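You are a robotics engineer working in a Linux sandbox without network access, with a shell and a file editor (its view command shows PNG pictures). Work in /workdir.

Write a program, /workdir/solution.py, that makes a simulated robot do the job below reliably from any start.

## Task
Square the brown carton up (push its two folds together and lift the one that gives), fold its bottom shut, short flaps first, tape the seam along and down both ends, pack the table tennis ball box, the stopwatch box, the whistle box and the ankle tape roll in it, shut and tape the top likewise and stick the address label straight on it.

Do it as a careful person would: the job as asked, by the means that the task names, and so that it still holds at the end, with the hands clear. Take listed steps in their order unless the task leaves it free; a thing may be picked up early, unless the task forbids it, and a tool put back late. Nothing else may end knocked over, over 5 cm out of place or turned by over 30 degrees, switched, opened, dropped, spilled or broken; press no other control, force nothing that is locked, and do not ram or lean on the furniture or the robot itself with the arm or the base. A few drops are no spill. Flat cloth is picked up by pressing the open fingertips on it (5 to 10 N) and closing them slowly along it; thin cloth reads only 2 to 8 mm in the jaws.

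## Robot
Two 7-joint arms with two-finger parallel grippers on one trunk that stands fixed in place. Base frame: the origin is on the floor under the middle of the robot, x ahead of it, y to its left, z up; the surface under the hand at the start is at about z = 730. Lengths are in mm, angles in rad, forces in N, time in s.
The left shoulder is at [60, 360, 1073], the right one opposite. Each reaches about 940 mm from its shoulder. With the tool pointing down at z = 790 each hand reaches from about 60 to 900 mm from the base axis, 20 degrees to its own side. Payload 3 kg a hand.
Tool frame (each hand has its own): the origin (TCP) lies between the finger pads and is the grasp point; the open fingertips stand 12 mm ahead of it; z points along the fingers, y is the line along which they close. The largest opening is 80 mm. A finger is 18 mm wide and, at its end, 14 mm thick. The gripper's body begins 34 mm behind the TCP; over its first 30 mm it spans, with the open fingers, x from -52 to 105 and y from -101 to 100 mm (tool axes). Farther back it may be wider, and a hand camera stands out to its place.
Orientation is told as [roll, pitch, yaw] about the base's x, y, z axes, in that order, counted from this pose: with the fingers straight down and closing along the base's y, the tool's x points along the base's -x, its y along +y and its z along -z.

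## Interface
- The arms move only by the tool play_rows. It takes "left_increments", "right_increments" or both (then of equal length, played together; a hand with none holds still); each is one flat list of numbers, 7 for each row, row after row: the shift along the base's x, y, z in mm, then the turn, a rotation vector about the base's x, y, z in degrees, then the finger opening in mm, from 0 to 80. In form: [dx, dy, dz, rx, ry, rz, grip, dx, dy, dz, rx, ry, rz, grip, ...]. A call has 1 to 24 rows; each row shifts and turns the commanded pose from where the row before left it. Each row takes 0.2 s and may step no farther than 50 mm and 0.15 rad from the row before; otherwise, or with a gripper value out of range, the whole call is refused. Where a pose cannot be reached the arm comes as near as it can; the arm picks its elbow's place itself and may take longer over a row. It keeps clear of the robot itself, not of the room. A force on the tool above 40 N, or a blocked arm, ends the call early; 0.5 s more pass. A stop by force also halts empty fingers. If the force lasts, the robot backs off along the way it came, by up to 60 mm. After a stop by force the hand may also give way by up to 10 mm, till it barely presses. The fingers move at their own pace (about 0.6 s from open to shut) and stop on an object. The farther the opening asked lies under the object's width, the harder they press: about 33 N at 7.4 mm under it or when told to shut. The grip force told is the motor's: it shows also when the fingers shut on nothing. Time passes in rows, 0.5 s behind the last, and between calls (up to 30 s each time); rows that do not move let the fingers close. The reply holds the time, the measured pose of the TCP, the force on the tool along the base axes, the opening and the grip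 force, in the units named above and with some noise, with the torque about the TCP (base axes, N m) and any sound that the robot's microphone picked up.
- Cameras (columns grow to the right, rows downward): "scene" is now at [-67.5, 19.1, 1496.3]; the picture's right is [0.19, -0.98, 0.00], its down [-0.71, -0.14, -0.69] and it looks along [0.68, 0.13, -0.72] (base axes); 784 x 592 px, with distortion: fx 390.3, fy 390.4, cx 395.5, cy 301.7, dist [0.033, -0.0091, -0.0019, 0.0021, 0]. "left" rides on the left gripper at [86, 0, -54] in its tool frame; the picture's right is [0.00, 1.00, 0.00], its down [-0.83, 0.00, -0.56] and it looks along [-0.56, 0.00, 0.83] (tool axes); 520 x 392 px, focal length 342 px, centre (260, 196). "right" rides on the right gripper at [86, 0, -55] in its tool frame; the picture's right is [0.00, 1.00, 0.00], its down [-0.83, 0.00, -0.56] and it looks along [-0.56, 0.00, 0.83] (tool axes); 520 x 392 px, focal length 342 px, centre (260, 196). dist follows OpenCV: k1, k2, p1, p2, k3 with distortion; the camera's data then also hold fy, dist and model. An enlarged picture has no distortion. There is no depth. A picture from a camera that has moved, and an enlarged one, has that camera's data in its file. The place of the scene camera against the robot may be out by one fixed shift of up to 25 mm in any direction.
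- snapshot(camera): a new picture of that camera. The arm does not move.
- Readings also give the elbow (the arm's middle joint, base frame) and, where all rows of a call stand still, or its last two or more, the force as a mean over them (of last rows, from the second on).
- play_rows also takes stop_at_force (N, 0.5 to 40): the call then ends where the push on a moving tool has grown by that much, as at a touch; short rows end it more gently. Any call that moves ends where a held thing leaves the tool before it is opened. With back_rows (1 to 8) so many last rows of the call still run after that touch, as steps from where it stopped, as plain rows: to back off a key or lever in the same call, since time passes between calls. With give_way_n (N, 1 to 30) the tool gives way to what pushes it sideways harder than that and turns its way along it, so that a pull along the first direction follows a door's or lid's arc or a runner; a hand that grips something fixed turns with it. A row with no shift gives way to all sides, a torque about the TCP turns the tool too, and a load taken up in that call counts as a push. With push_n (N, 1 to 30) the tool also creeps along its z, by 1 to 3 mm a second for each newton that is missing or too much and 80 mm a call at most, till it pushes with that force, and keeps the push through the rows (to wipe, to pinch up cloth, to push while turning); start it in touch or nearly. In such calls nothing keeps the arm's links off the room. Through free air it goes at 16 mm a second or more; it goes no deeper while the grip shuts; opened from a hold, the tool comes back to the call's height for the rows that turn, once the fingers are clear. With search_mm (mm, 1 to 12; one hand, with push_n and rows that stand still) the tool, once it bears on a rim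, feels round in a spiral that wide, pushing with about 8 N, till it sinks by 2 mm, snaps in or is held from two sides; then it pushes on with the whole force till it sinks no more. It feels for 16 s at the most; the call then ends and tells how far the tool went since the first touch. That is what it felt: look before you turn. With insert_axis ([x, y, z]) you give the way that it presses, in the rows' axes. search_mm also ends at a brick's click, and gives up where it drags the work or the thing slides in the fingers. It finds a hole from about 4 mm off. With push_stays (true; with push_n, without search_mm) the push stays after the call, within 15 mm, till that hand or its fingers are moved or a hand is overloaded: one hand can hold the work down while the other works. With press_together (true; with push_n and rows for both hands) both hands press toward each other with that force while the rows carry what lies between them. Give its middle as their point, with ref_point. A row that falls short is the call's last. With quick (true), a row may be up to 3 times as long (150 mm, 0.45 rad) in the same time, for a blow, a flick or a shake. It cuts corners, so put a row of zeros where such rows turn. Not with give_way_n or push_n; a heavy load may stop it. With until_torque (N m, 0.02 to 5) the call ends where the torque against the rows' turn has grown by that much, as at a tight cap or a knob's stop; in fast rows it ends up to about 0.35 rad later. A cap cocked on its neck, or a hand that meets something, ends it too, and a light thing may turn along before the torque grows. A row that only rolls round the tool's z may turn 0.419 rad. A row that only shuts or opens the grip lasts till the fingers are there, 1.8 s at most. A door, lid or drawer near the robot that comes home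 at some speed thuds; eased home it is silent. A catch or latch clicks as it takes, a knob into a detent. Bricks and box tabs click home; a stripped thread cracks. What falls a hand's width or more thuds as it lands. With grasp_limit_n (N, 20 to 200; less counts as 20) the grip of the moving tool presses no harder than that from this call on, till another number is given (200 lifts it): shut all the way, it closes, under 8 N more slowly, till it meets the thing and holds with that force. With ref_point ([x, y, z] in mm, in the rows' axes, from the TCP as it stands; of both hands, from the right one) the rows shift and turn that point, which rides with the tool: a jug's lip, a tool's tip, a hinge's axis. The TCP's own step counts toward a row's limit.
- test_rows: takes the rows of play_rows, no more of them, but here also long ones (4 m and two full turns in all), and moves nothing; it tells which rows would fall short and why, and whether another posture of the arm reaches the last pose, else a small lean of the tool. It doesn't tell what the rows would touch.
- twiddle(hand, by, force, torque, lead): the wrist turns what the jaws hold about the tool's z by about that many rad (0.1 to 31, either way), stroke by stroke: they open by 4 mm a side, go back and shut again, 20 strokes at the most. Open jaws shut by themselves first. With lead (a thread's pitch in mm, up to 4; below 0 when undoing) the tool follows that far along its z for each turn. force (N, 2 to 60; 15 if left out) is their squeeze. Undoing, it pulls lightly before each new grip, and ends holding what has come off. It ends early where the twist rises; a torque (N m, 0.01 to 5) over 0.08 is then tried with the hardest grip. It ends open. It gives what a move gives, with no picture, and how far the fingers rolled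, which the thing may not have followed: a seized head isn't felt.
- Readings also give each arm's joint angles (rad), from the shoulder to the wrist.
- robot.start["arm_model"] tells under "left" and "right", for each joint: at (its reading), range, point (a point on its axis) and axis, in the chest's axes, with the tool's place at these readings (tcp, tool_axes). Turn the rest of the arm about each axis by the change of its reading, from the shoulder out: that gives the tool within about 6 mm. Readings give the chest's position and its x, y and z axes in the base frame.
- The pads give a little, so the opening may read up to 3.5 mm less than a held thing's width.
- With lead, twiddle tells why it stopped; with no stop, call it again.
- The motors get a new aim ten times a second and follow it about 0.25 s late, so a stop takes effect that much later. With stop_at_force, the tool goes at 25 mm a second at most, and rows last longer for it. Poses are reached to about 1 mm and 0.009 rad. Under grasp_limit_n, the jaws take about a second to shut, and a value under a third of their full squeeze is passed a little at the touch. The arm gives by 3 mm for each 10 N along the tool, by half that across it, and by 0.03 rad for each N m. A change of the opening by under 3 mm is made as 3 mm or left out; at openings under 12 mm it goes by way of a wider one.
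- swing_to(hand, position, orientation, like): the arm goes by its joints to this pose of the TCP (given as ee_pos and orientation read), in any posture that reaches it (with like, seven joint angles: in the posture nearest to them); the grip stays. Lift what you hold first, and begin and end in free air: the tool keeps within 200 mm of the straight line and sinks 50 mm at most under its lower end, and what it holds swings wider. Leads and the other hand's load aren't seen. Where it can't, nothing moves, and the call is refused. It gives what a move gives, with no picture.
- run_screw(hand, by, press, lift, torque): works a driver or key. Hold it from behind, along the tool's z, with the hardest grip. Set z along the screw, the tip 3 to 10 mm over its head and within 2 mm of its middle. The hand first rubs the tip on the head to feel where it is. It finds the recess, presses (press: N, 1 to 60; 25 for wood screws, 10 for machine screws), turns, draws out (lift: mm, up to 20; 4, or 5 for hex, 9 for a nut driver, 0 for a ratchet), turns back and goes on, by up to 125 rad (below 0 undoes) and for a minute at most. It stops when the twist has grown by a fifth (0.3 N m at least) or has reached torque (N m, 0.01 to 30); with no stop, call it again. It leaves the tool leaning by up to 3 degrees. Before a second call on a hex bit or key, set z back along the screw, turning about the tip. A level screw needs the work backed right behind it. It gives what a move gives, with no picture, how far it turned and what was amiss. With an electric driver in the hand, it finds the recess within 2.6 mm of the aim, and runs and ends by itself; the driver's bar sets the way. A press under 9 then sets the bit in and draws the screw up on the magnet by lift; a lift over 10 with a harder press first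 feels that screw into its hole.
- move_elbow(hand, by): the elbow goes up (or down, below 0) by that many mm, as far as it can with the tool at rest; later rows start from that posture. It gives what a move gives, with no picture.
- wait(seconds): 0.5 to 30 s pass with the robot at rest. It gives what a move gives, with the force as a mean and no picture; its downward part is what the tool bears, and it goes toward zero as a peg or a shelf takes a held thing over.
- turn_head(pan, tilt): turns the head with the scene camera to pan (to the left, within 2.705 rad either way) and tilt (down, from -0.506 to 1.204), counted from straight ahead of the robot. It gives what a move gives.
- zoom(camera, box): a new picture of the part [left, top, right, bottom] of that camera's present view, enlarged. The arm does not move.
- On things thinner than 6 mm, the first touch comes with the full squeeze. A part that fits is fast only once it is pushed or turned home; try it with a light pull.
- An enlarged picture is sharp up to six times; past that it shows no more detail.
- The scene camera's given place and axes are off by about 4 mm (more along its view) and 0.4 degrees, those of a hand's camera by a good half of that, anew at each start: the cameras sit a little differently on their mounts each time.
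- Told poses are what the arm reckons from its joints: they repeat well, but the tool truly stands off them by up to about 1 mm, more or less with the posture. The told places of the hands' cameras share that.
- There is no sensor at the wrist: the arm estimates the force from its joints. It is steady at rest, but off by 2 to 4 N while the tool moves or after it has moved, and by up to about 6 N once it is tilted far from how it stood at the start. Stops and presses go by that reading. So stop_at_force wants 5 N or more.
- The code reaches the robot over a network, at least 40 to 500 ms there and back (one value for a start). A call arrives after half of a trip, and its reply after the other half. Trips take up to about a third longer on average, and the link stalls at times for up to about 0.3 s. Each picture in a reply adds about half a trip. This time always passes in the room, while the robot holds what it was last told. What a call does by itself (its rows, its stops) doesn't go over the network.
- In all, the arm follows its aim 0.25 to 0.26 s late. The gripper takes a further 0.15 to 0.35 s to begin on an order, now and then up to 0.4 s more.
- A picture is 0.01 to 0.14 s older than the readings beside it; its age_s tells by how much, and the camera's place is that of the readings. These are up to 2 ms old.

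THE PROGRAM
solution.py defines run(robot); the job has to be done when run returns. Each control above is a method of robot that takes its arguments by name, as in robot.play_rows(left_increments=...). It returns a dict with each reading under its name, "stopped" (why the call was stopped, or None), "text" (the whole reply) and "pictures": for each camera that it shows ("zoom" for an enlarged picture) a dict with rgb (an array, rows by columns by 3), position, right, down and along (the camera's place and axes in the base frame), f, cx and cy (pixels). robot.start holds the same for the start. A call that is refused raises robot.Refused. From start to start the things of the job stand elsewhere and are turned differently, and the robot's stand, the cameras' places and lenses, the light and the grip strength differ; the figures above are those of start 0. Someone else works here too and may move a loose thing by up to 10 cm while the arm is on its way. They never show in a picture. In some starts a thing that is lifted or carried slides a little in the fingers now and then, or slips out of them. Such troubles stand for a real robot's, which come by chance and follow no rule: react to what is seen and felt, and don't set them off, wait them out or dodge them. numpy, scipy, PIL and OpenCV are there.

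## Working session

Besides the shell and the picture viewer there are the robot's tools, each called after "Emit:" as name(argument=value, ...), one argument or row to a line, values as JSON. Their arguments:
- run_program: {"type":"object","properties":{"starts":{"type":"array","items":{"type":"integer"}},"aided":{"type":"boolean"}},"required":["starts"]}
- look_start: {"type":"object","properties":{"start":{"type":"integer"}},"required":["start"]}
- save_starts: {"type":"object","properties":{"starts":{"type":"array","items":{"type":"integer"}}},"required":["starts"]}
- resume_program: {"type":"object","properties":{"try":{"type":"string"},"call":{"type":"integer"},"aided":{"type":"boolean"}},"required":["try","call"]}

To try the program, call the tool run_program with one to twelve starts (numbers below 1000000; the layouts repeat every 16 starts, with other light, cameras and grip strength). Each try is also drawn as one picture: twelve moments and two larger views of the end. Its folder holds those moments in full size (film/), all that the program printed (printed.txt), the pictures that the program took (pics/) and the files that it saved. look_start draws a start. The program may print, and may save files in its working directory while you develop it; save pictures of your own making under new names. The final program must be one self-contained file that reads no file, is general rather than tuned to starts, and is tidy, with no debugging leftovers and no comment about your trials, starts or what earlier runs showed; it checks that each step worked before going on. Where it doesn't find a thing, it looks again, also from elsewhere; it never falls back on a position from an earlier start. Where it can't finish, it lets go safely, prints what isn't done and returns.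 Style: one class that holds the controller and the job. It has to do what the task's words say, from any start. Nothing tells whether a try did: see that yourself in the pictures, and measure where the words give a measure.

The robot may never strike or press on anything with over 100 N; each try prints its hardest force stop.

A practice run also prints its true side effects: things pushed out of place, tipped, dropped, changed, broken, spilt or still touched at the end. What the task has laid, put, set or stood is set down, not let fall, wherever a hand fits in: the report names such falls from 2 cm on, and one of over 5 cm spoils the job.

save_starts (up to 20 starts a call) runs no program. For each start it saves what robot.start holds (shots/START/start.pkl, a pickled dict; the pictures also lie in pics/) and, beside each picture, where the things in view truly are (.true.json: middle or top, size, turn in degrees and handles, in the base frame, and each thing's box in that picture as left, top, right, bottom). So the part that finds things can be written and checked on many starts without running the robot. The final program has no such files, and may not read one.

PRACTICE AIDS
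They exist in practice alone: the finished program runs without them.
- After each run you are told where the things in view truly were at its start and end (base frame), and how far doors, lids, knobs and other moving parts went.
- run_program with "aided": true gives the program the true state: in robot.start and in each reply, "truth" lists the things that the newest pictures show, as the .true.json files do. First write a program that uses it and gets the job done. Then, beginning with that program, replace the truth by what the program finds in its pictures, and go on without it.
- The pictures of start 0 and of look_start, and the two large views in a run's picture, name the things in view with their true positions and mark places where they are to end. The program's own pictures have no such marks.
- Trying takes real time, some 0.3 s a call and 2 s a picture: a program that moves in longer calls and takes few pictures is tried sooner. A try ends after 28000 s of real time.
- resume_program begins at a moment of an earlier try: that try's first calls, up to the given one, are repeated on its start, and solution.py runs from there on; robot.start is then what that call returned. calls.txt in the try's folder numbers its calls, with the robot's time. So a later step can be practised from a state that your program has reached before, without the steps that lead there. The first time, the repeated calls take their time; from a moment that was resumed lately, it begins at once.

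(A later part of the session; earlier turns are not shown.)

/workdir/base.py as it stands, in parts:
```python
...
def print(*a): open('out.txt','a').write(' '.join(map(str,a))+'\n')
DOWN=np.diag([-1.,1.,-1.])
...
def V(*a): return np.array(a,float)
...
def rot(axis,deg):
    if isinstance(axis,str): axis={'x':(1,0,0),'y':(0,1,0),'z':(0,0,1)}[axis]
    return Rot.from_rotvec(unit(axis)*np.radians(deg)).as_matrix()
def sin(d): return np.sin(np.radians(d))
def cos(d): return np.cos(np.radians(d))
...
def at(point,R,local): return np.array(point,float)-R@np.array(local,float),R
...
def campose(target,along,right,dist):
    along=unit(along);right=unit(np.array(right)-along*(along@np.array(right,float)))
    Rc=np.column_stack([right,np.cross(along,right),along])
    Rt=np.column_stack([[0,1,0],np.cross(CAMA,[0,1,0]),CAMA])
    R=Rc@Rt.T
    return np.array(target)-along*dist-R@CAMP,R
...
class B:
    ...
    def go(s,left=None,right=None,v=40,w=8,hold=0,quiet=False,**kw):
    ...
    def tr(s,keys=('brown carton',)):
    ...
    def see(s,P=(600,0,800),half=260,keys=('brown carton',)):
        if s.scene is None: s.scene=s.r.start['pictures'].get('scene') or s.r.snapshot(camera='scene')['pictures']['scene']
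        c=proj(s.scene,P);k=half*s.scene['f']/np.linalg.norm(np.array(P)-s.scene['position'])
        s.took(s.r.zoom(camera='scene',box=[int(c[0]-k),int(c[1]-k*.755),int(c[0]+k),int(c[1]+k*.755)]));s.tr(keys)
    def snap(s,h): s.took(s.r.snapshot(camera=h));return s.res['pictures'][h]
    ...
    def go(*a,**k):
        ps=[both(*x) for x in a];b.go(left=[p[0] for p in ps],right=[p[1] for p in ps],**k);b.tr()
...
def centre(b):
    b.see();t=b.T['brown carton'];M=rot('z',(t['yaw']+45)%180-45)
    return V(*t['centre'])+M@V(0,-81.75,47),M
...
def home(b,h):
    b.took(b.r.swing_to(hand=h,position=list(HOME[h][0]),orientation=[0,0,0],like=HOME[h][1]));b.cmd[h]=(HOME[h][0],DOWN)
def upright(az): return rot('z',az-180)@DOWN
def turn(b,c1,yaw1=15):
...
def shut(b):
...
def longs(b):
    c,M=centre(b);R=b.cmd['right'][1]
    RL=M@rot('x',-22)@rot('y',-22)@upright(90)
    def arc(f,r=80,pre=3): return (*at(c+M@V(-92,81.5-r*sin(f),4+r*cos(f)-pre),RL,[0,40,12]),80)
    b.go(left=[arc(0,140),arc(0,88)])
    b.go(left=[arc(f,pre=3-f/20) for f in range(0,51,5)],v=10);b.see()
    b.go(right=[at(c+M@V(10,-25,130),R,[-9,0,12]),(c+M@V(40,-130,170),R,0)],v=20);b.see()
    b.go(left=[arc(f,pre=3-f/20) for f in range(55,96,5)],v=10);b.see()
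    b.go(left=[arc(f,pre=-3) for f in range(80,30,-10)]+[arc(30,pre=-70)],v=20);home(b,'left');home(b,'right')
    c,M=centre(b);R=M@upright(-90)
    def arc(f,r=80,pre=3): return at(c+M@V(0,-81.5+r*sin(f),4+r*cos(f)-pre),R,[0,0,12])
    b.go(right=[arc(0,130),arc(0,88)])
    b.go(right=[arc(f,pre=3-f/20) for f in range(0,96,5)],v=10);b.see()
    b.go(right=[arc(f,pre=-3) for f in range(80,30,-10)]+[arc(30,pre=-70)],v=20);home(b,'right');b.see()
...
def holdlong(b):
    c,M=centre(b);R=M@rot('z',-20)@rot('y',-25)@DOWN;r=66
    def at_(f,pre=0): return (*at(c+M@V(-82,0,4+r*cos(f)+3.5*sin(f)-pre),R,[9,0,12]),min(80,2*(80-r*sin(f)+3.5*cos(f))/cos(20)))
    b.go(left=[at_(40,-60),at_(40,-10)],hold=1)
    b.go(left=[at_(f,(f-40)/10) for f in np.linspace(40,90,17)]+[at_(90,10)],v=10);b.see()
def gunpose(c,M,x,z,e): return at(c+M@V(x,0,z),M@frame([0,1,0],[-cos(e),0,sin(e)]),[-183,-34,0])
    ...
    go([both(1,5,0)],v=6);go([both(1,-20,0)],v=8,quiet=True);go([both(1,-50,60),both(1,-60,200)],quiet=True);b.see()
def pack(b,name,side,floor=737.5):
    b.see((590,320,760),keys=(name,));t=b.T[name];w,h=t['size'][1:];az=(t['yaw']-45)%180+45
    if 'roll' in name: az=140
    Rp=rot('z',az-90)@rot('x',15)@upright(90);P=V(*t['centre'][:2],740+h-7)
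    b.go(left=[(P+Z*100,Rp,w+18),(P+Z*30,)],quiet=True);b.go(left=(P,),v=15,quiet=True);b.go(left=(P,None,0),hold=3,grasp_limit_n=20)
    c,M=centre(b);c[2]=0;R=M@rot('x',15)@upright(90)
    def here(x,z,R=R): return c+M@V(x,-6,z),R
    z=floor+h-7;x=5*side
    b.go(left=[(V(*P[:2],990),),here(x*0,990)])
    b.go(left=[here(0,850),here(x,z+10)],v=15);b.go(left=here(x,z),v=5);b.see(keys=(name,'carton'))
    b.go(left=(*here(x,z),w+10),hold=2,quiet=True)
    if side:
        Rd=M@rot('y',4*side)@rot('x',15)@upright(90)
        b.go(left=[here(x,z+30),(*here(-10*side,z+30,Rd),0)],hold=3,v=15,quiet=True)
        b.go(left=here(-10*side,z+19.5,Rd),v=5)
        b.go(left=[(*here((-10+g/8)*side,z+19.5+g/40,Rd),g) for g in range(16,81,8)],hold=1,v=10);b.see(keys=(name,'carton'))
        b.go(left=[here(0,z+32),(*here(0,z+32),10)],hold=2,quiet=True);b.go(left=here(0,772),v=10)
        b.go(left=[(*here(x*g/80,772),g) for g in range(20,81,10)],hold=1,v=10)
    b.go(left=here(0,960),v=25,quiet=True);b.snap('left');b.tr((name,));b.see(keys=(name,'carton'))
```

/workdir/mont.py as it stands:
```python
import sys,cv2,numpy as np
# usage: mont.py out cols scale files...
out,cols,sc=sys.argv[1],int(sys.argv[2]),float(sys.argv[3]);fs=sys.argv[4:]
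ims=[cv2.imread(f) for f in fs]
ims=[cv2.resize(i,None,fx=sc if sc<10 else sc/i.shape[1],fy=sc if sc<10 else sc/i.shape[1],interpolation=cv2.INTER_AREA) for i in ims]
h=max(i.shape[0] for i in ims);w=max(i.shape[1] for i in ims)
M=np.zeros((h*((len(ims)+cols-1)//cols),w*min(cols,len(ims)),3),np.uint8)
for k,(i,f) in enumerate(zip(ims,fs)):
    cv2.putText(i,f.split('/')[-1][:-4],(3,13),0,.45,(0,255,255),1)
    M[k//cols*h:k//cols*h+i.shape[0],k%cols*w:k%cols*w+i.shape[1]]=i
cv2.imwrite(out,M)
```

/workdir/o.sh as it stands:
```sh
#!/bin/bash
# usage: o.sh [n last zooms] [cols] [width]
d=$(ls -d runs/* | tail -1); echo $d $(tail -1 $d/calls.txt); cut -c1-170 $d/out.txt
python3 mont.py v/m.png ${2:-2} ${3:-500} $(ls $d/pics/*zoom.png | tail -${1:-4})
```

Emit:
resume_program(
  try="029_start1",
  call=157,
  aided=true,
)

```text
start 1: the program ran to its end; ended at 317 s after 38 calls; force stops 1, the hardest at 51 N; side effects: gear balls broken; gear tape is still touched; parcel back top is still touched; picture: runs/030_start1/film.png
truly, at the start (base frame, mm): brown carton middle [658.0, 55.0, 732.0], turned -90.0 degrees; table tennis ball box middle [514.0, 314.0, 761.0], turned 95.0 degrees; brown carton inside top [613.0, 55.0, 813.0], turned -90.0 degrees; stopwatch box middle [590.0, 366.0, 755.0], turned 95.0 degrees; whistle box middle [595.0, 256.0, 754.0], turned 95.0 degrees; ankle tape roll middle [666.0, 293.0, 759.0], turned 95.0 degrees; address label middle [797.0, 295.0, 805.0], turned -90.0 degrees; gear board middle [589.0, 321.0, 735.0], turned 95.0 degrees; brown carton back bottom flap middle [567.0, -105.0, 741.0], turned to 0.0 degrees (shut 90.0, open 0.0); brown carton right bottom flap middle [571.0, -135.0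, 735.0], turned to -0.0 degrees (shut 90.0, open 0.0); brown carton back wall middle [658.0, -105.0, 741.0], turned to 178.0 degrees (shut 90.0, open 0.0); brown carton front bottom flap middle [567.0, 55.0, 732.0], turned to 0.0 degrees (shut 90.0, open 0.0); brown carton left bottom flap middle [571.0, 85.0, 738.0], turned to 0.0 degrees (shut 90.0, open 0.0); brown carton back top flap middle [749.0, -105.0, 741.0], turned to 0.0 degrees (shut 90.0, open 0.0); brown carton left wall middle [658.0, 85.0, 738.0], turned to 2.0 degrees (shut 90.0, open 0.0); red tape gun middle [661.0, -335.0, 769.0], turned 0.0 degrees
truly, at the end (base frame, mm): brown carton middle [615.0, 59.0, 782.0], turned 7.0 degrees; table tennis ball box middle [675.0, -1.0, 754.0], turned 109.0 degrees; brown carton inside top [625.0, -22.0, 738.0], turned 7.0 degrees; stopwatch box middle [590.0, 366.0, 755.0], turned 95.0 degrees; whistle box middle [595.0, 256.0, 754.0], turned 95.0 degrees; ankle tape roll middle [623.0, -27.0, 765.0], turned 82.0 degrees; brown carton back wall middle [635.0, -103.0, 782.0], turned to 89.9 degrees (shut 90.0, open 0.0); brown carton back bottom flap middle [630.0, -63.0, 732.0], turned to 90.0 degrees (shut 90.0, open 0.0); brown carton front bottom flap middle [620.0, 19.0, 732.0], turned to 90.0 degrees (shut 90.0, open 0.0); brown carton left bottom flap middle [554.0, -31.0, 735.0], turned to 89.8 degrees (shut 90.0, open 0.0); brown carton right bottom flap middle [696.0, -12.0, 735.0], turned to 89.8 degrees (shut 90.0, open 0.0); brown carton back top flap middle [635.0, -104.0, 874.0], turned to -2.0 degrees (shut 90.0, open 0.0); brown carton left wall middle [514.0, -36.0, 782.0], turned to 90.1 degrees (shut 90.0, open 0.0); brown carton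 right wall middle [736.0, -8.0, 782.0], turned to 90.1 degrees (shut 90.0, open 0.0); brown carton front top flap middle [615.0, 60.0, 874.0], turned to -1.5 degrees (shut 90.0, open 0.0); brown carton left top flap middle [514.0, -36.0, 870.0], turned to -0.1 degrees (shut 90.0, open 0.0)
truly, parts that move: brown carton back bottom flap turns from 90 (shut) to 0 (open) degrees: 0 at the start, 0 to 90.3 on the way, 90 at the end; brown carton right bottom flap turns from 90 (shut) to 0 (open) degrees: -0 at the start, -0 to 90 on the way, 89.8 at the end; brown carton back wall turns from 90 (shut) to 0 (open) degrees: 178 at the start, 89.8 to 178 on the way, 89.9 at the end; brown carton front bottom flap turns from 90 (shut) to 0 (open) degrees: 0 at the start, 0 to 90.3 on the way, 90 at the end; brown carton left bottom flap turns from 90 (shut) to 0 (open) degrees: 0 at the start, 0 to 89.9 on the way, 89.8 at the end; brown carton back top flap turns from 90 (shut) to 0 (open) degrees: 0 at the start, -5.6 to 0.8 on the way, -2 at the end; brown carton left wall turns from 90 (shut) to 0 (open) degrees: 2 at the start, 2 to 90.2 on the way, 90.1 at the end; brown carton right wall turns from 90 (shut) to 0 (open) degrees: 90.2 at the start, 90.1 to 90.2 on the way, 90.1 at the end
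```

```bash
cd /workdir && ./o.sh 12 4 400
```

```text
runs/030_start1 195 317.2 s zoom
   T 248.9 table tennis ball box@[514, 314, 761]y95.0t0
L [514. 314. 775.] e [-0.7  1.4  0.3] 0.5 F [-1.8, -3.0, 1.3] w 40.0 ey 342 [ 0.1  0.4  0.   2.4 -0.6  0.4 -0.8]
   T 256.9 C@[568, 57, 782]y14.0t90
L [589. -28. 990.] e [-0.   0.6 -0.1] 0.4 F [-1.4, -1.0, 1.1] w 40.0 ey 242 [ 0.4  0.6  0.3  1.5 -0.3  1.4 -0.5]
L [594. -27. 782.] e [-0.3  0.9  0. ] 0.5 F [-0.7, -2.6, 2.6] w 40.0
   ! the left wrist leant on something, up to 4 N
L [594. -27. 772.] e [0.3 0.4 0.5] 0.7 F [-3.9, 0.3, 1.2] w 40.0
   T 265.5 C@[568, 58, 783]y14.0t90 bT=-6 fT=-2 table tennis ball box@[595, -27, 759]y104.0t0
   ! the left wrist leant on something, up to 7 N
   ! the left wrist leant on something, up to 6 N
L [580. -31. 792.] e [0.6 1.4 0.4] 0.7 F [-0.3, 0.3, 4.6] w 0.0
L [589. -28. 794.] e [ 0.1  0.7 -0.1] 0.3 F [-0.7, -1.6, 0.7] w 79.8
   T 273.5 C@[573, 59, 782]y14.0t90 table tennis ball box@[600, -28, 755]y104.0t0
L [589. -28. 772.] e [ 1.7 -0.5 16.1] 0.6 F [-10.3, 9.3, 36.1] w 10.1
   ! the left wrist leant on something, up to 5 N
L [594. -27. 772.] e [ 1.1 -0.5  1.4] 0.4 F [0.1, -0.8, 1.6] w 79.8
   ! the left wrist leant on something, up to 6 N
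   T 285.4 table tennis ball box@[614, -17, 757]y111.0t85
   T 285.4 C@[572, 60, 782]y15.0t90 table tennis ball box@[615, -17, 757]y111.0t85
   T 285.4 ankle tape roll@[666, 293, 759]y95.0t0
L [666. 293. 771.] e [0.6 0.1 0.3] 0.3 F [-0.2, -3.7, 0.8] w 52.1 ey 333 [ 0.1  0.7  0.1  1.8 -0.2  0.9 -0.4]
   T 292.7 C@[611, 60, 782]y7.0t90
L [622. -27. 990.] e [ 0.6 -0.1 -0.5] 0.3 F [0.8, -2.4, 0.7] w 52.1 ey 234 [ 0.4  0.6  0.3  1.4 -0.4  1.4 -0.6]
   ! heard: crack
L [617. -28. 778.] e [ 3.2 -2.6 13.9] 1.8 F [-3.0, 1.5, 27.3] w 53.5
L [617. -28. 768.] e [ 4.1 -3.3 16.2] 2.1 F [-4.3, 0.9, 31.9] w 53.2
   T 301.2 C@[611, 60, 782]y7.0t90 ankle tape roll@[620, -29, 786]y52.0t6 bT=-5
L [617. -28. 768.] e [ 4.  -3.9 17.3] 2.3 F [-1.7, -1.7, 1.3] w 64.4 ey 211 [ 0.5  0.9  0.2  1.5 -0.5  1.  -0.5]
L [632. -26. 788.] e [ 2.1 -1.7  9.6] 1.0 F [-7.1, 2.6, 18.1] w 57.1
L [622. -27. 790.] e [0.6 0.4 0.3] 0.4 F [2.7, -0.3, 2.6] w 80.1
   T 310.5 C@[612, 60, 782]y7.0t90 ankle tape roll@[610, -31, 762]y96.0t85 fT=-3
L [622. -27. 800.] e [ 1.1 -0.8  4.3] 0.5 F [-0.7, -2.2, 6.9] w 13.7 ey 214 [ 0.4  0.9  0.3  1.4 -0.4  1.1 -0.6]
   ! stopped in row 3 (left hand): the force on the tool passed its limit at 51 N (the readings are from after the stop); the commanded pose is now the measured one
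   T 317.1 C@[615, 60, 782]y7.0t90
ne 245, in pack
    b.go(left=[here(0,z+32),(*here(0,z+32),10)],hold=2,quiet=True);b.go(left=here(0,772),v=10)
                                                                   ~~~~^^^^^^^^^^^^^^^^^^^^^^^
  File "solution.py", line 72, in go
    if 'stop_at_force' not in kw: s.see();raise Exception('stopped')
                                          ^^^^^^^^^^^^^^^^^^^^^^^^^^
Exception: stopped
```

```bash
cd /workdir && python3 mont.py v/m.png 3 500 $(ls runs/030_start1/pics/*.png | tail -11 | sed -n '3,6p;9p;11p')
```

```text
(no output)
```

View /workdir/v/m.png

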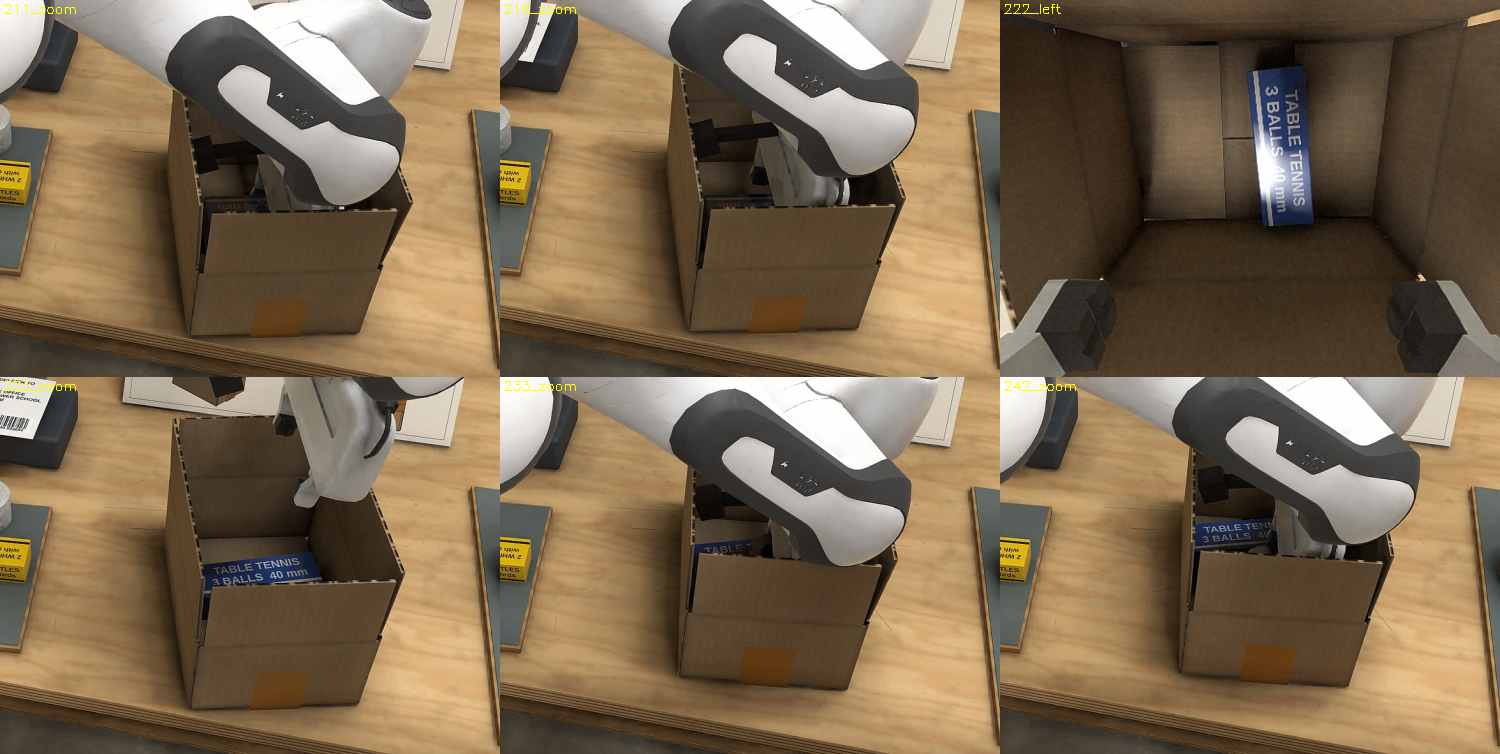

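```bash
cd /workdir
python3 - <<'EOF'
s=open('base.py').read()
i=s.index('def pack(')
s=s[:i]+'''def pack(b,name,lean,floor,push=None):
    b.see((590,320,760),keys=(name,));t=b.T[name];w,h=t['size'][1:];az=(t['yaw']-45)%180+45
    if 'roll' in name: az=140
    Rp=rot('z',az-90)@rot('x',10)@upright(90);P=V(*t['centre'][:2],740+h-6)
    b.go(left=[(V(*P[:2],970),Rp,w+18),(P+Z*30,)],quiet=True);b.go(left=(P,),v=15,quiet=True);b.go(left=(P,None,0),hold=3,grasp_limit_n=20)
    c,M=centre(b);c[2]=0
    def here(f,z,y=-12,dx=0): return c+M@V(dx-71*sin(f),y,z),M@rot('y',f)@rot('x',10)@upright(90)
    z=floor+(h-6)*cos(lean)+w/2*abs(sin(lean))+1
    b.go(left=[(V(*P[:2],990),),here(0,990,0)],quiet=True)
    b.go(left=[here(0,868,0),here(0,855,-14),here(0,825,-14),here(0,z+35)],v=15)
    side=-np.sign(lean)
    b.go(left=[here(lean,z+15,dx=3*side),here(lean,z,dx=3*side)],v=7);b.see(keys=(name,'carton'))
    b.go(left=(None,None,w+8),hold=2,quiet=True)
    b.go(left=[here(lean,z+12,dx=-side),here(lean/2,z+35)],v=10);b.snap('left');b.tr((name,'carton'))
    if side:
        b.go(left=[(*here(push,z+35),0)],hold=3,v=15,quiet=True)
        b.go(left=here(push,768),v=7)
        b.go(left=[here(0,758,dx=3*side)]+[(None,None,g) for g in range(20,81,10)],hold=1,v=7)
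    b.go(left=[here(0,825,-14),here(0,855,-14),here(0,970,0)],v=25,quiet=True);b.snap('left');b.tr((name,));b.see(keys=(name,'carton'))
'''
open('base.py','w').write(s)
EOF
cat base.py > solution.py && cat >> solution.py <<'EOF'
def main(b):
    pack(b,'table tennis ball box',20,733.5,0)
    pack(b,'stopwatch box',-9,738,24)
    pack(b,'whistle box',0,733.5)
    pack(b,'ankle tape roll',0,761.5)
    home(b,'left');b.see()
EOF
```

```text
(no output)
```

Emit:
resume_program(
  try="029_start1",
  call=157,
  aided=true,
)

```text
start 1: the program ran to its end; ended at 319 s after 40 calls; force stops 1, the hardest at 40 N; side effects: parcel back is still touched; parcel front top is still touched; parcel back top is still touched; picture: runs/031_start1/film.png
truly, at the start (base frame, mm): brown carton middle [658.0, 55.0, 732.0], turned -90.0 degrees; table tennis ball box middle [514.0, 314.0, 761.0], turned 95.0 degrees; brown carton inside top [613.0, 55.0, 813.0], turned -90.0 degrees; stopwatch box middle [590.0, 366.0, 755.0], turned 95.0 degrees; whistle box middle [595.0, 256.0, 754.0], turned 95.0 degrees; ankle tape roll middle [666.0, 293.0, 759.0], turned 95.0 degrees; address label middle [797.0, 295.0, 805.0], turned -90.0 degrees; gear board middle [589.0, 321.0, 735.0], turned 95.0 degrees; brown carton back bottom flap middle [567.0, -105.0, 741.0], turned to 0.0 degrees (shut 90.0, open 0.0); brown carton right bottom flap middle [571.0, -135.0, 735.0], turned to -0.0 degrees (shut 90.0, open 0.0); brown carton back wall middle [658.0, -105.0, 741.0], turned to 178.0 degrees (shut 90.0, open 0.0); brown carton front bottom flap middle [567.0, 55.0, 732.0], turned to 0.0 degrees (shut 90.0, open 0.0); brown carton left bottom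 flap middle [571.0, 85.0, 738.0], turned to 0.0 degrees (shut 90.0, open 0.0); brown carton back top flap middle [749.0, -105.0, 741.0], turned to 0.0 degrees (shut 90.0, open 0.0); brown carton left wall middle [658.0, 85.0, 738.0], turned to 2.0 degrees (shut 90.0, open 0.0); red tape gun middle [661.0, -335.0, 769.0], turned 0.0 degrees
truly, at the end (base frame, mm): brown carton middle [570.0, 349.0, 829.0], turned 10.0 degrees; table tennis ball box middle [509.0, 238.0, 798.0], turned 101.0 degrees; stopwatch box middle [669.0, 265.0, 802.0], turned 99.0 degrees; brown carton back bottom flap middle [595.0, 229.0, 776.0], turned to 90.1 degrees (shut 90.0, open 0.0); brown carton front bottom flap middle [581.0, 310.0, 778.0], turned to 90.1 degrees (shut 90.0, open 0.0); brown carton back wall middle [599.0, 187.0, 825.0], turned to 89.9 degrees (shut 90.0, open 0.0); brown carton right bottom flap middle [657.0, 282.0, 785.0], turned to 89.8 degrees (shut 90.0, open 0.0); brown carton left bottom flap middle [517.0, 257.0, 776.0], turned to 89.8 degrees (shut 90.0, open 0.0); gear board middle [589.0, 321.0, 735.0], turned 95.0 degrees; brown carton left wall middle [475.0, 248.0, 820.0], turned to 90.1 degrees (shut 90.0, open 0.0); brown carton back top flap middle [594.0, 182.0, 916.0], turned to -2.9 degrees (shut 90.0, open 0.0); brown carton front top flap middle [565.0, 348.0, 920.0], turned to -4.0 degrees (shut 90.0, open 0.0); brown carton left top flap middle [470.0, 245.0, 907.0], turned to -0.3 degrees (shut 90.0, open 0.0); label feeder middle [823.0, 295.0, 767.0], turned -90.0 degrees; blue plug middle [763.0, 486.0, 737.0], turned 90.0 degrees; yellow plug middle [763.0, 514.0, 737.0], turned 90.0 degrees
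truly, parts that move: brown carton back bottom flap turns from 90 (shut) to 0 (open) degrees: 0 at the start, 0 to 90.2 on the way, 90.1 at the end; brown carton right bottom flap turns from 90 (shut) to 0 (open) degrees: -0 at the start, -0 to 89.9 on the way, 89.8 at the end; brown carton back wall turns from 90 (shut) to 0 (open) degrees: 178 at the start, 89.8 to 178 on the way, 89.9 at the end; brown carton front bottom flap turns from 90 (shut) to 0 (open) degrees: 0 at the start, 0 to 90.2 on the way, 90.1 at the end; brown carton left bottom flap turns from 90 (shut) to 0 (open) degrees: 0 at the start, 0 to 89.9 on the way, 89.8 at the end; brown carton back top flap turns from 90 (shut) to 0 (open) degrees: 0 at the start, -4.8 to 0.8 on the way, -2.9 at the end; brown carton left wall turns from 90 (shut) to 0 (open) degrees: 2 at the start, 2 to 90.2 on the way, 90.1 at the end; brown carton left top flap turns from 90 (shut) to 0 (open) degrees: 0 at the start, -0.3 to 0 on the way, -0.3 at the end
```

```bash
cd /workdir && ./o.sh 12 4 400; d=$(ls -d runs/* | tail -1); python3 mont.py v/m.png 4 400 $(ls $d/pics/*left.png | tail -8)
```

```text
runs/031_start1 197 318.4 s zoom
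   T 248.9 table tennis ball box@[514, 314, 761]y95.0t0
L [514. 314. 776.] e [-0.6  1.5  1.3] 0.3 F [-0.4, -2.3, 0.7] w 40.0 ey 339 [ 0.1  0.4 -0.   2.5 -0.5  0.4 -0.9]
   T 257.5 C@[568, 57, 782]y14.0t90
L [591. -34. 811.] e [0.1 0.4 1.4] 0.0 F [-2.2, -1.1, 0.6] w 40.0
L [564. -41. 776.] e [-0.2  0.7  0.9] 0.2 F [-1.1, -1.6, 3.5] w 40.0
   T 267.1 C@[568, 61, 783]y14.0t90 bT=-3 table tennis ball box@[559, -42, 762]y104.0t20
L [579. -37. 811.] e [-0.7  0.7  0.8] 0.4 F [-0.8, 0.0, 0.1] w 50.1
   T 270.5 C@[570, 61, 782]y13.0t90 table tennis ball box@[552, -44, 758]y104.0t0
L [591. -34. 768.] e [-0.8  0.2  1.4] 0.2 F [-1.9, -1.8, 3.4] w 0.0
   ! the left wrist leant on something, up to 23 N
L [588. -35. 758.] e [ 4.  -2.2  8.2] 1.1 F [0.1, -2.5, 0.2] w 80.1
   ! the left wrist leant on something, up to 22 N
   T 281.8 table tennis ball box@[510, -52, 758]y98.0t0
   T 281.8 C@[568, 60, 782]y14.0t90 table tennis ball box@[510, -52, 758]y98.0t0
   T 281.8 stopwatch box@[590, 366, 755]y95.0t0
L [590. 366. 764.] e [-1.   0.   0.8] 0.2 F [0.0, -2.7, 3.1] w 51.0 ey 360 [ 0.   0.5 -0.   2.2 -0.4  0.4 -1.1]
   T 289.6 C@[568, 60, 782]y14.0t90
L [591. -31. 802.] e [-0.4  0.1  0.3] 0.4 F [-0.9, -2.8, 2.4] w 51.0
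   ! the left wrist leant on something, up to 7 N
L [604. -28. 767.] e [1.2 0.3 3.4] 0.4 F [-1.2, -1.4, -1.5] w 51.0
   T 299.4 C@[568, 64, 784]y14.0t90 bT=-3 stopwatch box@[607, -26, 761]y104.0t9
   ! the left wrist leant on something, up to 9 N
   ! the left wrist leant on something, up to 8 N
L [596. -30. 802.] e [-1.1  0.7  0.5] 0.3 F [-0.8, -1.5, 0.4] w 59.9
   T 302.6 C@[566, 64, 782]y14.0t90 stopwatch box@[606, -27, 751]y105.0t5
L [563. -38. 768.] e [0.  0.6 2.4] 0.5 F [0.2, -0.4, 5.9] w 0.0
L [594. -30. 758.] e [-1.1 -0.3  1.2] 0.3 F [1.5, -2.9, 1.9] w 80.1
   T 314.4 stopwatch box@[665, 1, 955]y106.0t3
   T 314.4 C@[562, 76, 991]y14.0t92 stopwatch box@[665, 1, 955]y106.0t3
   T 314.4 whistle box@[595, 256, 754]y95.0t0
   ! stopped in row 12 (left hand): the force on the tool passed its limit at 40 N (the readings are from after the stop); the commanded pose is now the measured one
   T 318.3 C@[570, 349, 829]y10.0t91 bT=-3
ack
    b.go(left=[(V(*P[:2],970),Rp,w+18),(P+Z*30,)],quiet=True);b.go(left=(P,),v=15,quiet=True);b.go(left=(P,None,0),hold=3,grasp_limit_n=20)
    ~~~~^^^^^^^^^^^^^^^^^^^^^^^^^^^^^^^^^^^^^^^^^^^^^^^^^^^^^
  File "solution.py", line 72, in go
    if 'stop_at_force' not in kw: s.see();raise Exception('stopped')
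                                          ^^^^^^^^^^^^^^^^^^^^^^^^^^
Exception: stopped
```

View /workdir/v/m.png

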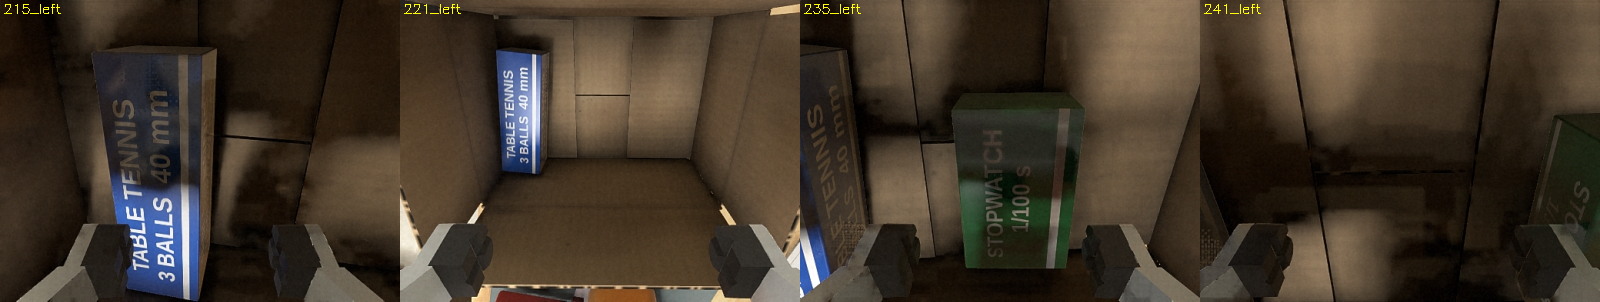

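```bash
cd /workdir
python3 - <<'EOF'
s=open('base.py').read()
i=s.index('def pack(')
s=s[:i]+'''def pack(b,name,lean,z,push=None,tilt=18):
    b.see((590,320,760),keys=(name,));t=b.T[name];w,h=t['size'][1:];az=(t['yaw']-45)%180+45
    if 'roll' in name: az=140
    Rp=rot('z',az-90)@rot('x',tilt)@upright(90);P=V(*t['centre'][:2],740+h-3)
    b.go(left=[(V(*P[:2],970),Rp,w+18),(P+Z*30,)],quiet=True);b.go(left=(P,),v=15,quiet=True);b.go(left=(P,None,0),hold=3,grasp_limit_n=20)
    c,M=centre(b);c[2]=0
    def here(f,z,y=-5,dx=0): return c+M@V(dx-69*sin(f),y,z),M@rot('y',f)@rot('x',tilt)@upright(90)
    b.go(left=[(V(*P[:2],990),),here(0,990,5)],quiet=True)
    b.go(left=[here(0,865,5),here(0,845,-7),here(0,820,-7),here(0,max(z+10,805))],v=15)
    side=-np.sign(lean) if push else 0
    b.go(left=[here(lean,z+10,dx=3*side),here(lean,z,dx=3*side)],v=7);b.see(keys=(name,'carton'))
    b.go(left=(None,None,w+8),hold=2,quiet=True)
    b.go(left=[here(lean,z+12,dx=-side),here(lean/2,z+25)],v=10)
    if side:
        b.go(left=[(*here(push[0],z+25),0)],hold=3,v=15,quiet=True)
        b.go(left=here(push[0],push[2]),v=7)
        b.go(left=[here(push[1],push[2],dx=3*side)]+[(None,None,g) for g in range(20,81,10)],hold=1,v=7);b.see(keys=(name,'carton'))
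    b.go(left=[here(0,820,-7),here(0,845,-7),here(0,970,0)],v=25,quiet=True);b.snap('left');b.tr((name,));b.see(keys=(name,'carton'))
'''
open('base.py','w').write(s)
EOF
cat base.py > solution.py && cat >> solution.py <<'EOF'
def main(b):
    pack(b,'table tennis ball box',20,779,(0,0,778))
    pack(b,'stopwatch box',-9,778,(24,6,772))
    pack(b,'whistle box',3,772)
    pack(b,'ankle tape roll',0,799)
    home(b,'left');b.see()
EOF
```

```text
(no output)
```

Emit:
resume_program(
  try="029_start1",
  call=157,
  aided=true,
)

```text
start 1: the program ran to its end; ended at 361 s after 67 calls; force stops 0; side effects: none; picture: runs/032_start1/film.png
truly, at the start (base frame, mm): brown carton middle [658.0, 55.0, 732.0], turned -90.0 degrees; table tennis ball box middle [514.0, 314.0, 761.0], turned 95.0 degrees; brown carton inside top [613.0, 55.0, 813.0], turned -90.0 degrees; stopwatch box middle [590.0, 366.0, 755.0], turned 95.0 degrees; whistle box middle [595.0, 256.0, 754.0], turned 95.0 degrees; ankle tape roll middle [666.0, 293.0, 759.0], turned 95.0 degrees; address label middle [797.0, 295.0, 805.0], turned -90.0 degrees; gear board middle [589.0, 321.0, 735.0], turned 95.0 degrees; brown carton back bottom flap middle [567.0, -105.0, 741.0], turned to 0.0 degrees (shut 90.0, open 0.0); brown carton right bottom flap middle [571.0, -135.0, 735.0], turned to -0.0 degrees (shut 90.0, open 0.0); brown carton back wall middle [658.0, -105.0, 741.0], turned to 178.0 degrees (shut 90.0, open 0.0); brown carton front bottom flap middle [567.0, 55.0, 732.0], turned to 0.0 degrees (shut 90.0, open 0.0); brown carton left bottom flap middle [571.0, 85.0, 738.0], turned to 0.0 degrees (shut 90.0, open 0.0); brown carton back top flap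 middle [749.0, -105.0, 741.0], turned to 0.0 degrees (shut 90.0, open 0.0); brown carton left wall middle [658.0, 85.0, 738.0], turned to 2.0 degrees (shut 90.0, open 0.0); red tape gun middle [661.0, -335.0, 769.0], turned 0.0 degrees
truly, at the end (base frame, mm): brown carton middle [582.0, 50.0, 782.0], turned 4.0 degrees; table tennis ball box middle [505.0, -41.0, 758.0], turned 95.0 degrees; stopwatch box middle [671.0, -29.0, 752.0], turned 94.0 degrees; whistle box middle [584.0, -38.0, 748.0], turned 92.0 degrees; ankle tape roll middle [594.0, -46.0, 781.0], turned 44.0 degrees; address label middle [797.0, 295.0, 805.0], turned -90.0 degrees; brown carton back top flap middle [592.0, -113.0, 874.0], turned to -0.1 degrees (shut 90.0, open 0.0); brown carton left top flap middle [476.0, -39.0, 870.0], turned to 0.0 degrees (shut 90.0, open 0.0); brown carton front top flap middle [582.0, 51.0, 874.0], turned to -1.5 degrees (shut 90.0, open 0.0); gear board middle [589.0, 321.0, 735.0], turned 95.0 degrees; red tape gun middle [661.0, -335.0, 769.0], turned 0.0 degrees; brown carton back wall middle [592.0, -113.0, 782.0], turned to 89.9 degrees (shut 90.0, open 0.0); tape gun board middle [668.0, -340.0, 735.0], turned -90.0 degrees; brown carton left wall middle [476.0, -39.0, 782.0], turned to 90.1 degrees (shut 90.0, open 0.0); brown carton right top flap middle [700.0, -23.0, 870.0], turned to -1.4 degrees (shut 90.0, open 0.0)
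truly, parts that move: brown carton back bottom flap turns from 90 (shut) to 0 (open) degrees: 0 at the start, 0 to 90.2 on the way, 90.1 at the end; brown carton right bottom flap turns from 90 (shut) to 0 (open) degrees: -0 at the start, -0 to 89.9 on the way, 89.8 at the end; brown carton back wall turns from 90 (shut) to 0 (open) degrees: 178 at the start, 89.8 to 178 on the way, 89.9 at the end; brown carton front bottom flap turns from 90 (shut) to 0 (open) degrees: 0 at the start, 0 to 90.2 on the way, 90.1 at the end; brown carton left bottom flap turns from 90 (shut) to 0 (open) degrees: 0 at the start, 0 to 89.9 on the way, 89.8 at the end; brown carton back top flap turns from 90 (shut) to 0 (open) degrees: 0 at the start, -12.1 to 1.2 on the way, -0.1 at the end; brown carton left wall turns from 90 (shut) to 0 (open) degrees: 2 at the start, 2 to 90.2 on the way, 90.1 at the end; brown carton left top flap turns from 90 (shut) to 0 (open) degrees: 0 at the start, 0 to 0 on the way, 0 at the end
```

```bash
cd /workdir && ./o.sh 12 4 400; d=$(ls -d runs/* | tail -1); python3 mont.py v/m.png 4 400 $(ls $d/pics/*left.png | tail -4)
```

```text
runs/032_start1 224 360.4 s zoom
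   T 248.9 table tennis ball box@[514, 314, 761]y95.0t0
L [514. 314. 779.] e [-0.4  0.5  1.9] 0.2 F [-0.8, -2.6, 0.6] w 38.9 ey 339 [ 0.1  0.4  0.   2.4 -0.7  0.5 -0.7]
   T 258.6 C@[568, 57, 782]y14.0t90
L [589. -27. 805.] e [ 2.9 -3.  12.6] 3.2 F [-4.3, 1.9, 19.6] w 38.9
   ! the left wrist leant on something, up to 11 N
L [563. -34. 779.] e [-0.5  0.5  1.7] 0.5 F [0.0, -4.5, 2.5] w 38.9
   T 268.1 C@[570, 53, 783]y14.0t90 bT=-9 table tennis ball box@[557, -35, 763]y104.0t20
L [577. -30. 804.] e [0.1 1.2 2. ] 0.2 F [0.2, -3.3, 0.9] w 49.8
L [589. -27. 778.] e [-0.2  0.4  1.9] 0.5 F [-0.5, -1.1, 4.1] w 0.0
L [586. -28. 778.] e [0.2 0.7 1.8] 0.6 F [-1.2, 0.9, 3.1] w 80.1
   T 278.4 C@[573, 55, 783]y12.0t90 bT=-6 fT=-3 table tennis ball box@[512, -44, 759]y103.0t0
   T 281.1 table tennis ball box@[514, -43, 758]y102.0t0
   T 281.1 C@[577, 55, 782]y11.0t90 table tennis ball box@[514, -43, 758]y102.0t0
   T 281.1 stopwatch box@[590, 366, 755]y95.0t0
L [590. 366. 767.] e [-0.1  0.4  0.9] 0.2 F [-0.4, -1.8, 1.6] w 50.7 ey 355 [ 0.   0.5 -0.   2.2 -0.6  0.5 -0.9]
   T 289.3 C@[577, 55, 782]y11.0t90
L [594. -30. 805.] e [0.1 1.3 1.6] 0.4 F [0.9, -2.9, 1.9] w 50.7
L [607. -28. 778.] e [0.3 0.8 2.6] 0.5 F [-3.5, -1.1, 3.1] w 50.7
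   T 298.8 C@[579, 53, 784]y11.0t90 bT=-7 stopwatch box@[609, -27, 768]y101.0t9
   ! the left wrist leant on something, up to 7 N
   ! the left wrist leant on something, up to 7 N
L [599. -29. 803.] e [-0.3  1.2  1.8] 0.3 F [-1.8, -1.2, -1.0] w 60.5
   ! the left wrist leant on something, up to 4 N
L [566. -36. 772.] e [0.7 0.8 2.1] 0.7 F [-0.7, -2.3, 4.6] w 0.0
L [589. -31. 772.] e [0.1 0.2 1.1] 0.2 F [-0.4, -2.7, 0.2] w 80.1
   T 311.3 C@[579, 54, 785]y5.0t91 bT=-8 fT=-3 stopwatch box@[670, -20, 755]y96.0t1
   T 314.0 stopwatch box@[672, -27, 752]y93.0t0
   T 314.0 C@[584, 53, 782]y3.0t90 stopwatch box@[672, -27, 752]y93.0t0
   T 314.0 whistle box@[595, 256, 754]y95.0t0
L [595. 256. 765.] e [0.3 1.4 1.5] 0.4 F [0.9, -2.1, 2.6] w 38.6 ey 321 [ 0.1  0.6  0.1  2.1 -0.6  0.6 -0.7]
   T 321.2 C@[584, 53, 782]y3.0t90
L [589. -34. 805.] e [0.4 1.3 1.5] 0.5 F [-1.3, -1.2, 3.5] w 38.6
   ! the left wrist leant on something, up to 14 N
L [585. -34. 772.] e [ 1.  -2.   4.4] 1.2 F [-1.6, 0.9, 1.7] w 38.6
   T 330.1 C@[584, 51, 784]y3.0t91 bT=-7 whistle box@[586, -35, 765]y93.0t2
   ! the left wrist leant on something, up to 16 N
L [585. -34. 772.] e [ 1.8 -1.4  5.3] 0.8 F [-1.6, -2.9, 1.0] w 48.7 ey 209 [ 0.5  0.9  0.3  1.5 -0.5  1.1 -0.6]
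   ! the left wrist leant on something, up to 14 N
L [587. -34. 797.] e [1.1 1.9 1.4] 0.4 F [0.3, -1.9, -1.4] w 48.7
   T 335.4 whistle box@[584, -39, 748]y94.0t0
   T 335.4 C@[582, 50, 782]y4.0t90 whistle box@[584, -39, 748]y94.0t0
   T 335.4 ankle tape roll@[666, 293, 759]y95.0t0
L [666. 293. 775.] e [-0.3  1.3  0.7] 0.4 F [-1.3, 0.1, 1.8] w 52.1 ey 332 [ 0.1  0.8  0.1  1.7 -0.3  0.9 -0.4]
   T 343.3 C@[582, 50, 782]y4.0t90
L [588. -37. 809.] e [ 1.7 -2.   9.1] 2.3 F [-2.1, -1.4, 15.0] w 52.1
L [588. -37. 799.] e [ 2.9 -4.5 16.6] 4.4 F [-5.1, 0.2, 28.2] w 52.1
   T 351.8 C@[582, 50, 783]y4.0t90 ankle tape roll@[591, -43, 800]y48.0t4
L [588. -37. 799.] e [ 2.9 -4.3 16.3] 4.6 F [-4.1, 0.3, 28.8] w 61.9 ey 217 [ 0.4  0.8  0.3  1.6 -0.5  1.  -0.5]
L [588. -37. 824.] e [0.2 1.3 0.4] 0.4 F [-1.3, -3.5, -2.5] w 61.9
   T 357.3 ankle tape roll@[594, -46, 781]y44.0t0
   T 357.3 C@[582, 50, 782]y4.0t90 ankle tape roll@[594, -46, 781]y44.0t0
   T 360.2 C@[582, 50, 782]y4.0t90
```

View /workdir/v/m.png

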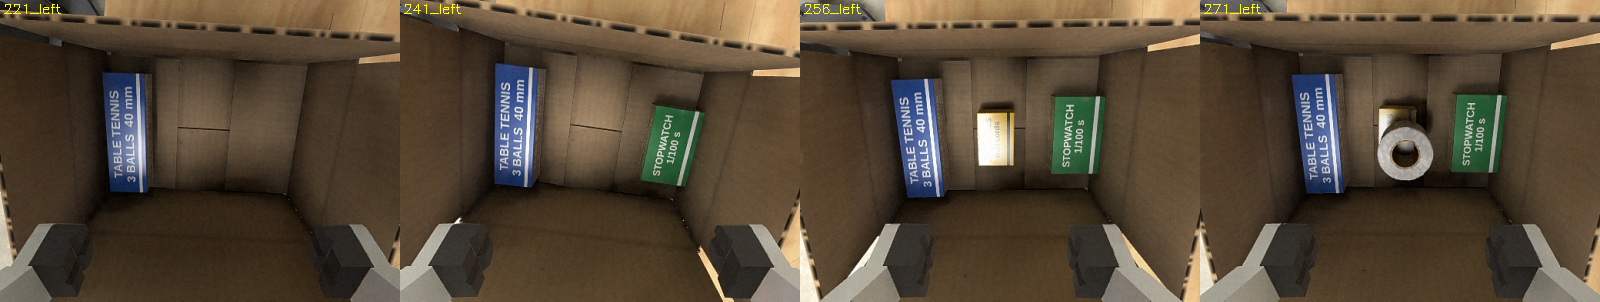

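```bash
cd /workdir
ls runs/025_start1 runs/022_start1; for r in 021 022 024 025; do f=$(ls runs/${r}_start1/*.py 2>/dev/null | head -1); [ -n "$f" ] && sed -n '/^def main/,$p' $f; done
```

```text
runs/022_start1:
calls.txt
film
film.png
log.pkl
out.txt
pics
printed.txt
solution.py

runs/025_start1:
calls.txt
film
film.png
log.pkl
out.txt
pics
printed.txt
solution.py
def main(b):
    holdlong(b)
    b.see((600,-340,770),keys=('gun',));g=b.T['red tape gun'];G=rot('z',g['yaw']);P=V(*g['handles'][0])+G@V(50,0,0)
    b.go(right=[(P+Z*100,G@DOWN,50),(P,)],quiet=True);b.go(right=[(P,None,0)],hold=3,grasp_limit_n=200,quiet=True)
    c,M=centre(b);p,R=gunpose(c,M,160,40,80)
    b.go(right=[(P+Z*200,),(V(680,-220,1120),R),(p,R)]);b.see((650,-20,950),300);gunstate(b)
    def go(ps,v=8): b.go(right=[gunpose(c,M,*p) for p in ps],v=v);b.see((650,-20,950),250);gunstate(b)
    go([(145,-50,85)],15)
    go([(120,-50,85)],4)
    go([(120,-25,85)])
    go([(120,0,85)])
    go([(117,9,83),(108,16,80)])
    go([(80,16,80)])
def main(b):
    c,M=centre(b);b.cmd['left']=(b.cmd['left'][0]-V(0,-1.6,7.7),b.cmd['left'][1])
    def go(ps,v=8): b.go(right=[gunpose(c,M,*p) for p in ps],v=v);b.see((500,-40,900),150);gunstate(b)
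    go([(120,-50,85),(120,0,85),(117,9,83),(108,16,80),(40,16,80)])
    p,R=b.cmd['left'];b.go(left=[(p-R[:,2]*40,),(p+V(-30,200,100),DOWN)],quiet=True)
    go([(-95,16,80),(-100,18,35)])
    R=M@rot('x',-25)@upright(90)
    b.go(left=[(*at(c+M@V(60,45,40),R,[9,0,12]),40)],quiet=True);b.go(left=[at(c+M@V(60,45,-3),R,[9,0,12])],v=8)
    go([(-115,18,35),(-125,12,35),(-129,0,35),(-121,-6,35)])
    go([(-121,-50,35)])
    for e in (42,50,58,66): go([(-121,-50,e)])
    go([(-150,-50,66)])
    go([(-180,50,80)])
def main(b):
    c,M=centre(b);P=V(618,-352,769)
    b.go(left=(b.cmd['left'][0]+V(0,100,120),),quiet=True);home(b,'left')
    b.go(right=[(V(560,-250,1130),),(P+Z*200,DOWN),(P+Z*15,)]);b.go(right=(P,),v=5);b.go(right=(P,None,50),hold=3);b.go(right=(P+Z*200,));b.see(keys=('gun',));home(b,'right')
    b.see(c+M@V(-113,0,-40),130)
    b.go(right=campose(c+M@V(113,0,-50),M@V(-.5,1,-.5),M@V(1,.5,0),260));b.snap('right')
    b.go(right=(V(600,-330,1080),DOWN));home(b,'right')
    b.see((1018,-25,890),210)
```

```bash
cd /workdir && cat >> base.py <<'EOF'
def tape(b):
    b.see((600,-340,770),keys=('gun',));g=b.T['red tape gun'];G=rot('z',g['yaw']);P=V(*g['handles'][0])+G@V(50,0,0)
    b.go(right=[(P+Z*100,G@DOWN,50),(P,)],quiet=True);b.go(right=[(P,None,0)],hold=3,grasp_limit_n=200,quiet=True)
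    c,M=centre(b);holdlong(b);p,R=gunpose(c,M,160,40,80)
    b.go(right=[(P+Z*200,),(V(680,-220,c[2]+220),R),(p,R)]);b.see()
    def go(ps,v=8): b.go(right=[gunpose(c,M,*p) for p in ps],v=v)
    go([(145,-50,85)],15)
    go([(120,-50,85),(120,0,85),(117,9,83),(108,16,80),(40,16,80)]);b.see()
    p,R=b.cmd['left'];b.go(left=[(p-R[:,2]*40,),(p+V(-30,200,100),DOWN)],quiet=True)
    go([(-95,16,80),(-100,18,35)])
    R=M@rot('x',-25)@upright(90)
    b.go(left=[(*at(c+M@V(60,45,40),R,[9,0,12]),40)],quiet=True);b.go(left=[at(c+M@V(60,45,-3),R,[9,0,12])],v=8)
    go([(-115,18,35),(-125,12,35),(-129,0,35),(-121,-6,35),(-121,-50,35)]);b.see()
    go([(-121,-50,e) for e in (39,43,47,51)])
    go([(-150,-50,51),(-180,50,80)],20)
    b.go(left=(b.cmd['left'][0]+V(0,100,120),),quiet=True);home(b,'left')
    b.go(right=[(V(560,-250,c[2]+220),),(P+Z*200,G@DOWN),(P+Z*15,)]);b.go(right=(P,),v=5);b.go(right=(P,None,50),hold=3,quiet=True);b.go(right=(P+Z*200,),quiet=True);home(b,'right');b.see(keys=('gun','carton'))
EOF
sed -i 's/range(55,96,5)/range(55,91,5)/; s/range(0,96,5)/range(0,91,5)/' base.py
cat base.py > solution.py && cat >> solution.py <<'EOF'
def main(b):
    turn(b,(580,-20));shut(b);longs(b);tape(b)
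    b.see((800,295,800),110,keys=('label',))
    b.go(left=campose(V(770,295,800),V(1,0,-.35),V(0,-1,0),220));b.snap('left');print(b.T['address label'],b.T['label feeder']);home(b,'left')
EOF
```

```text
(no output)
```

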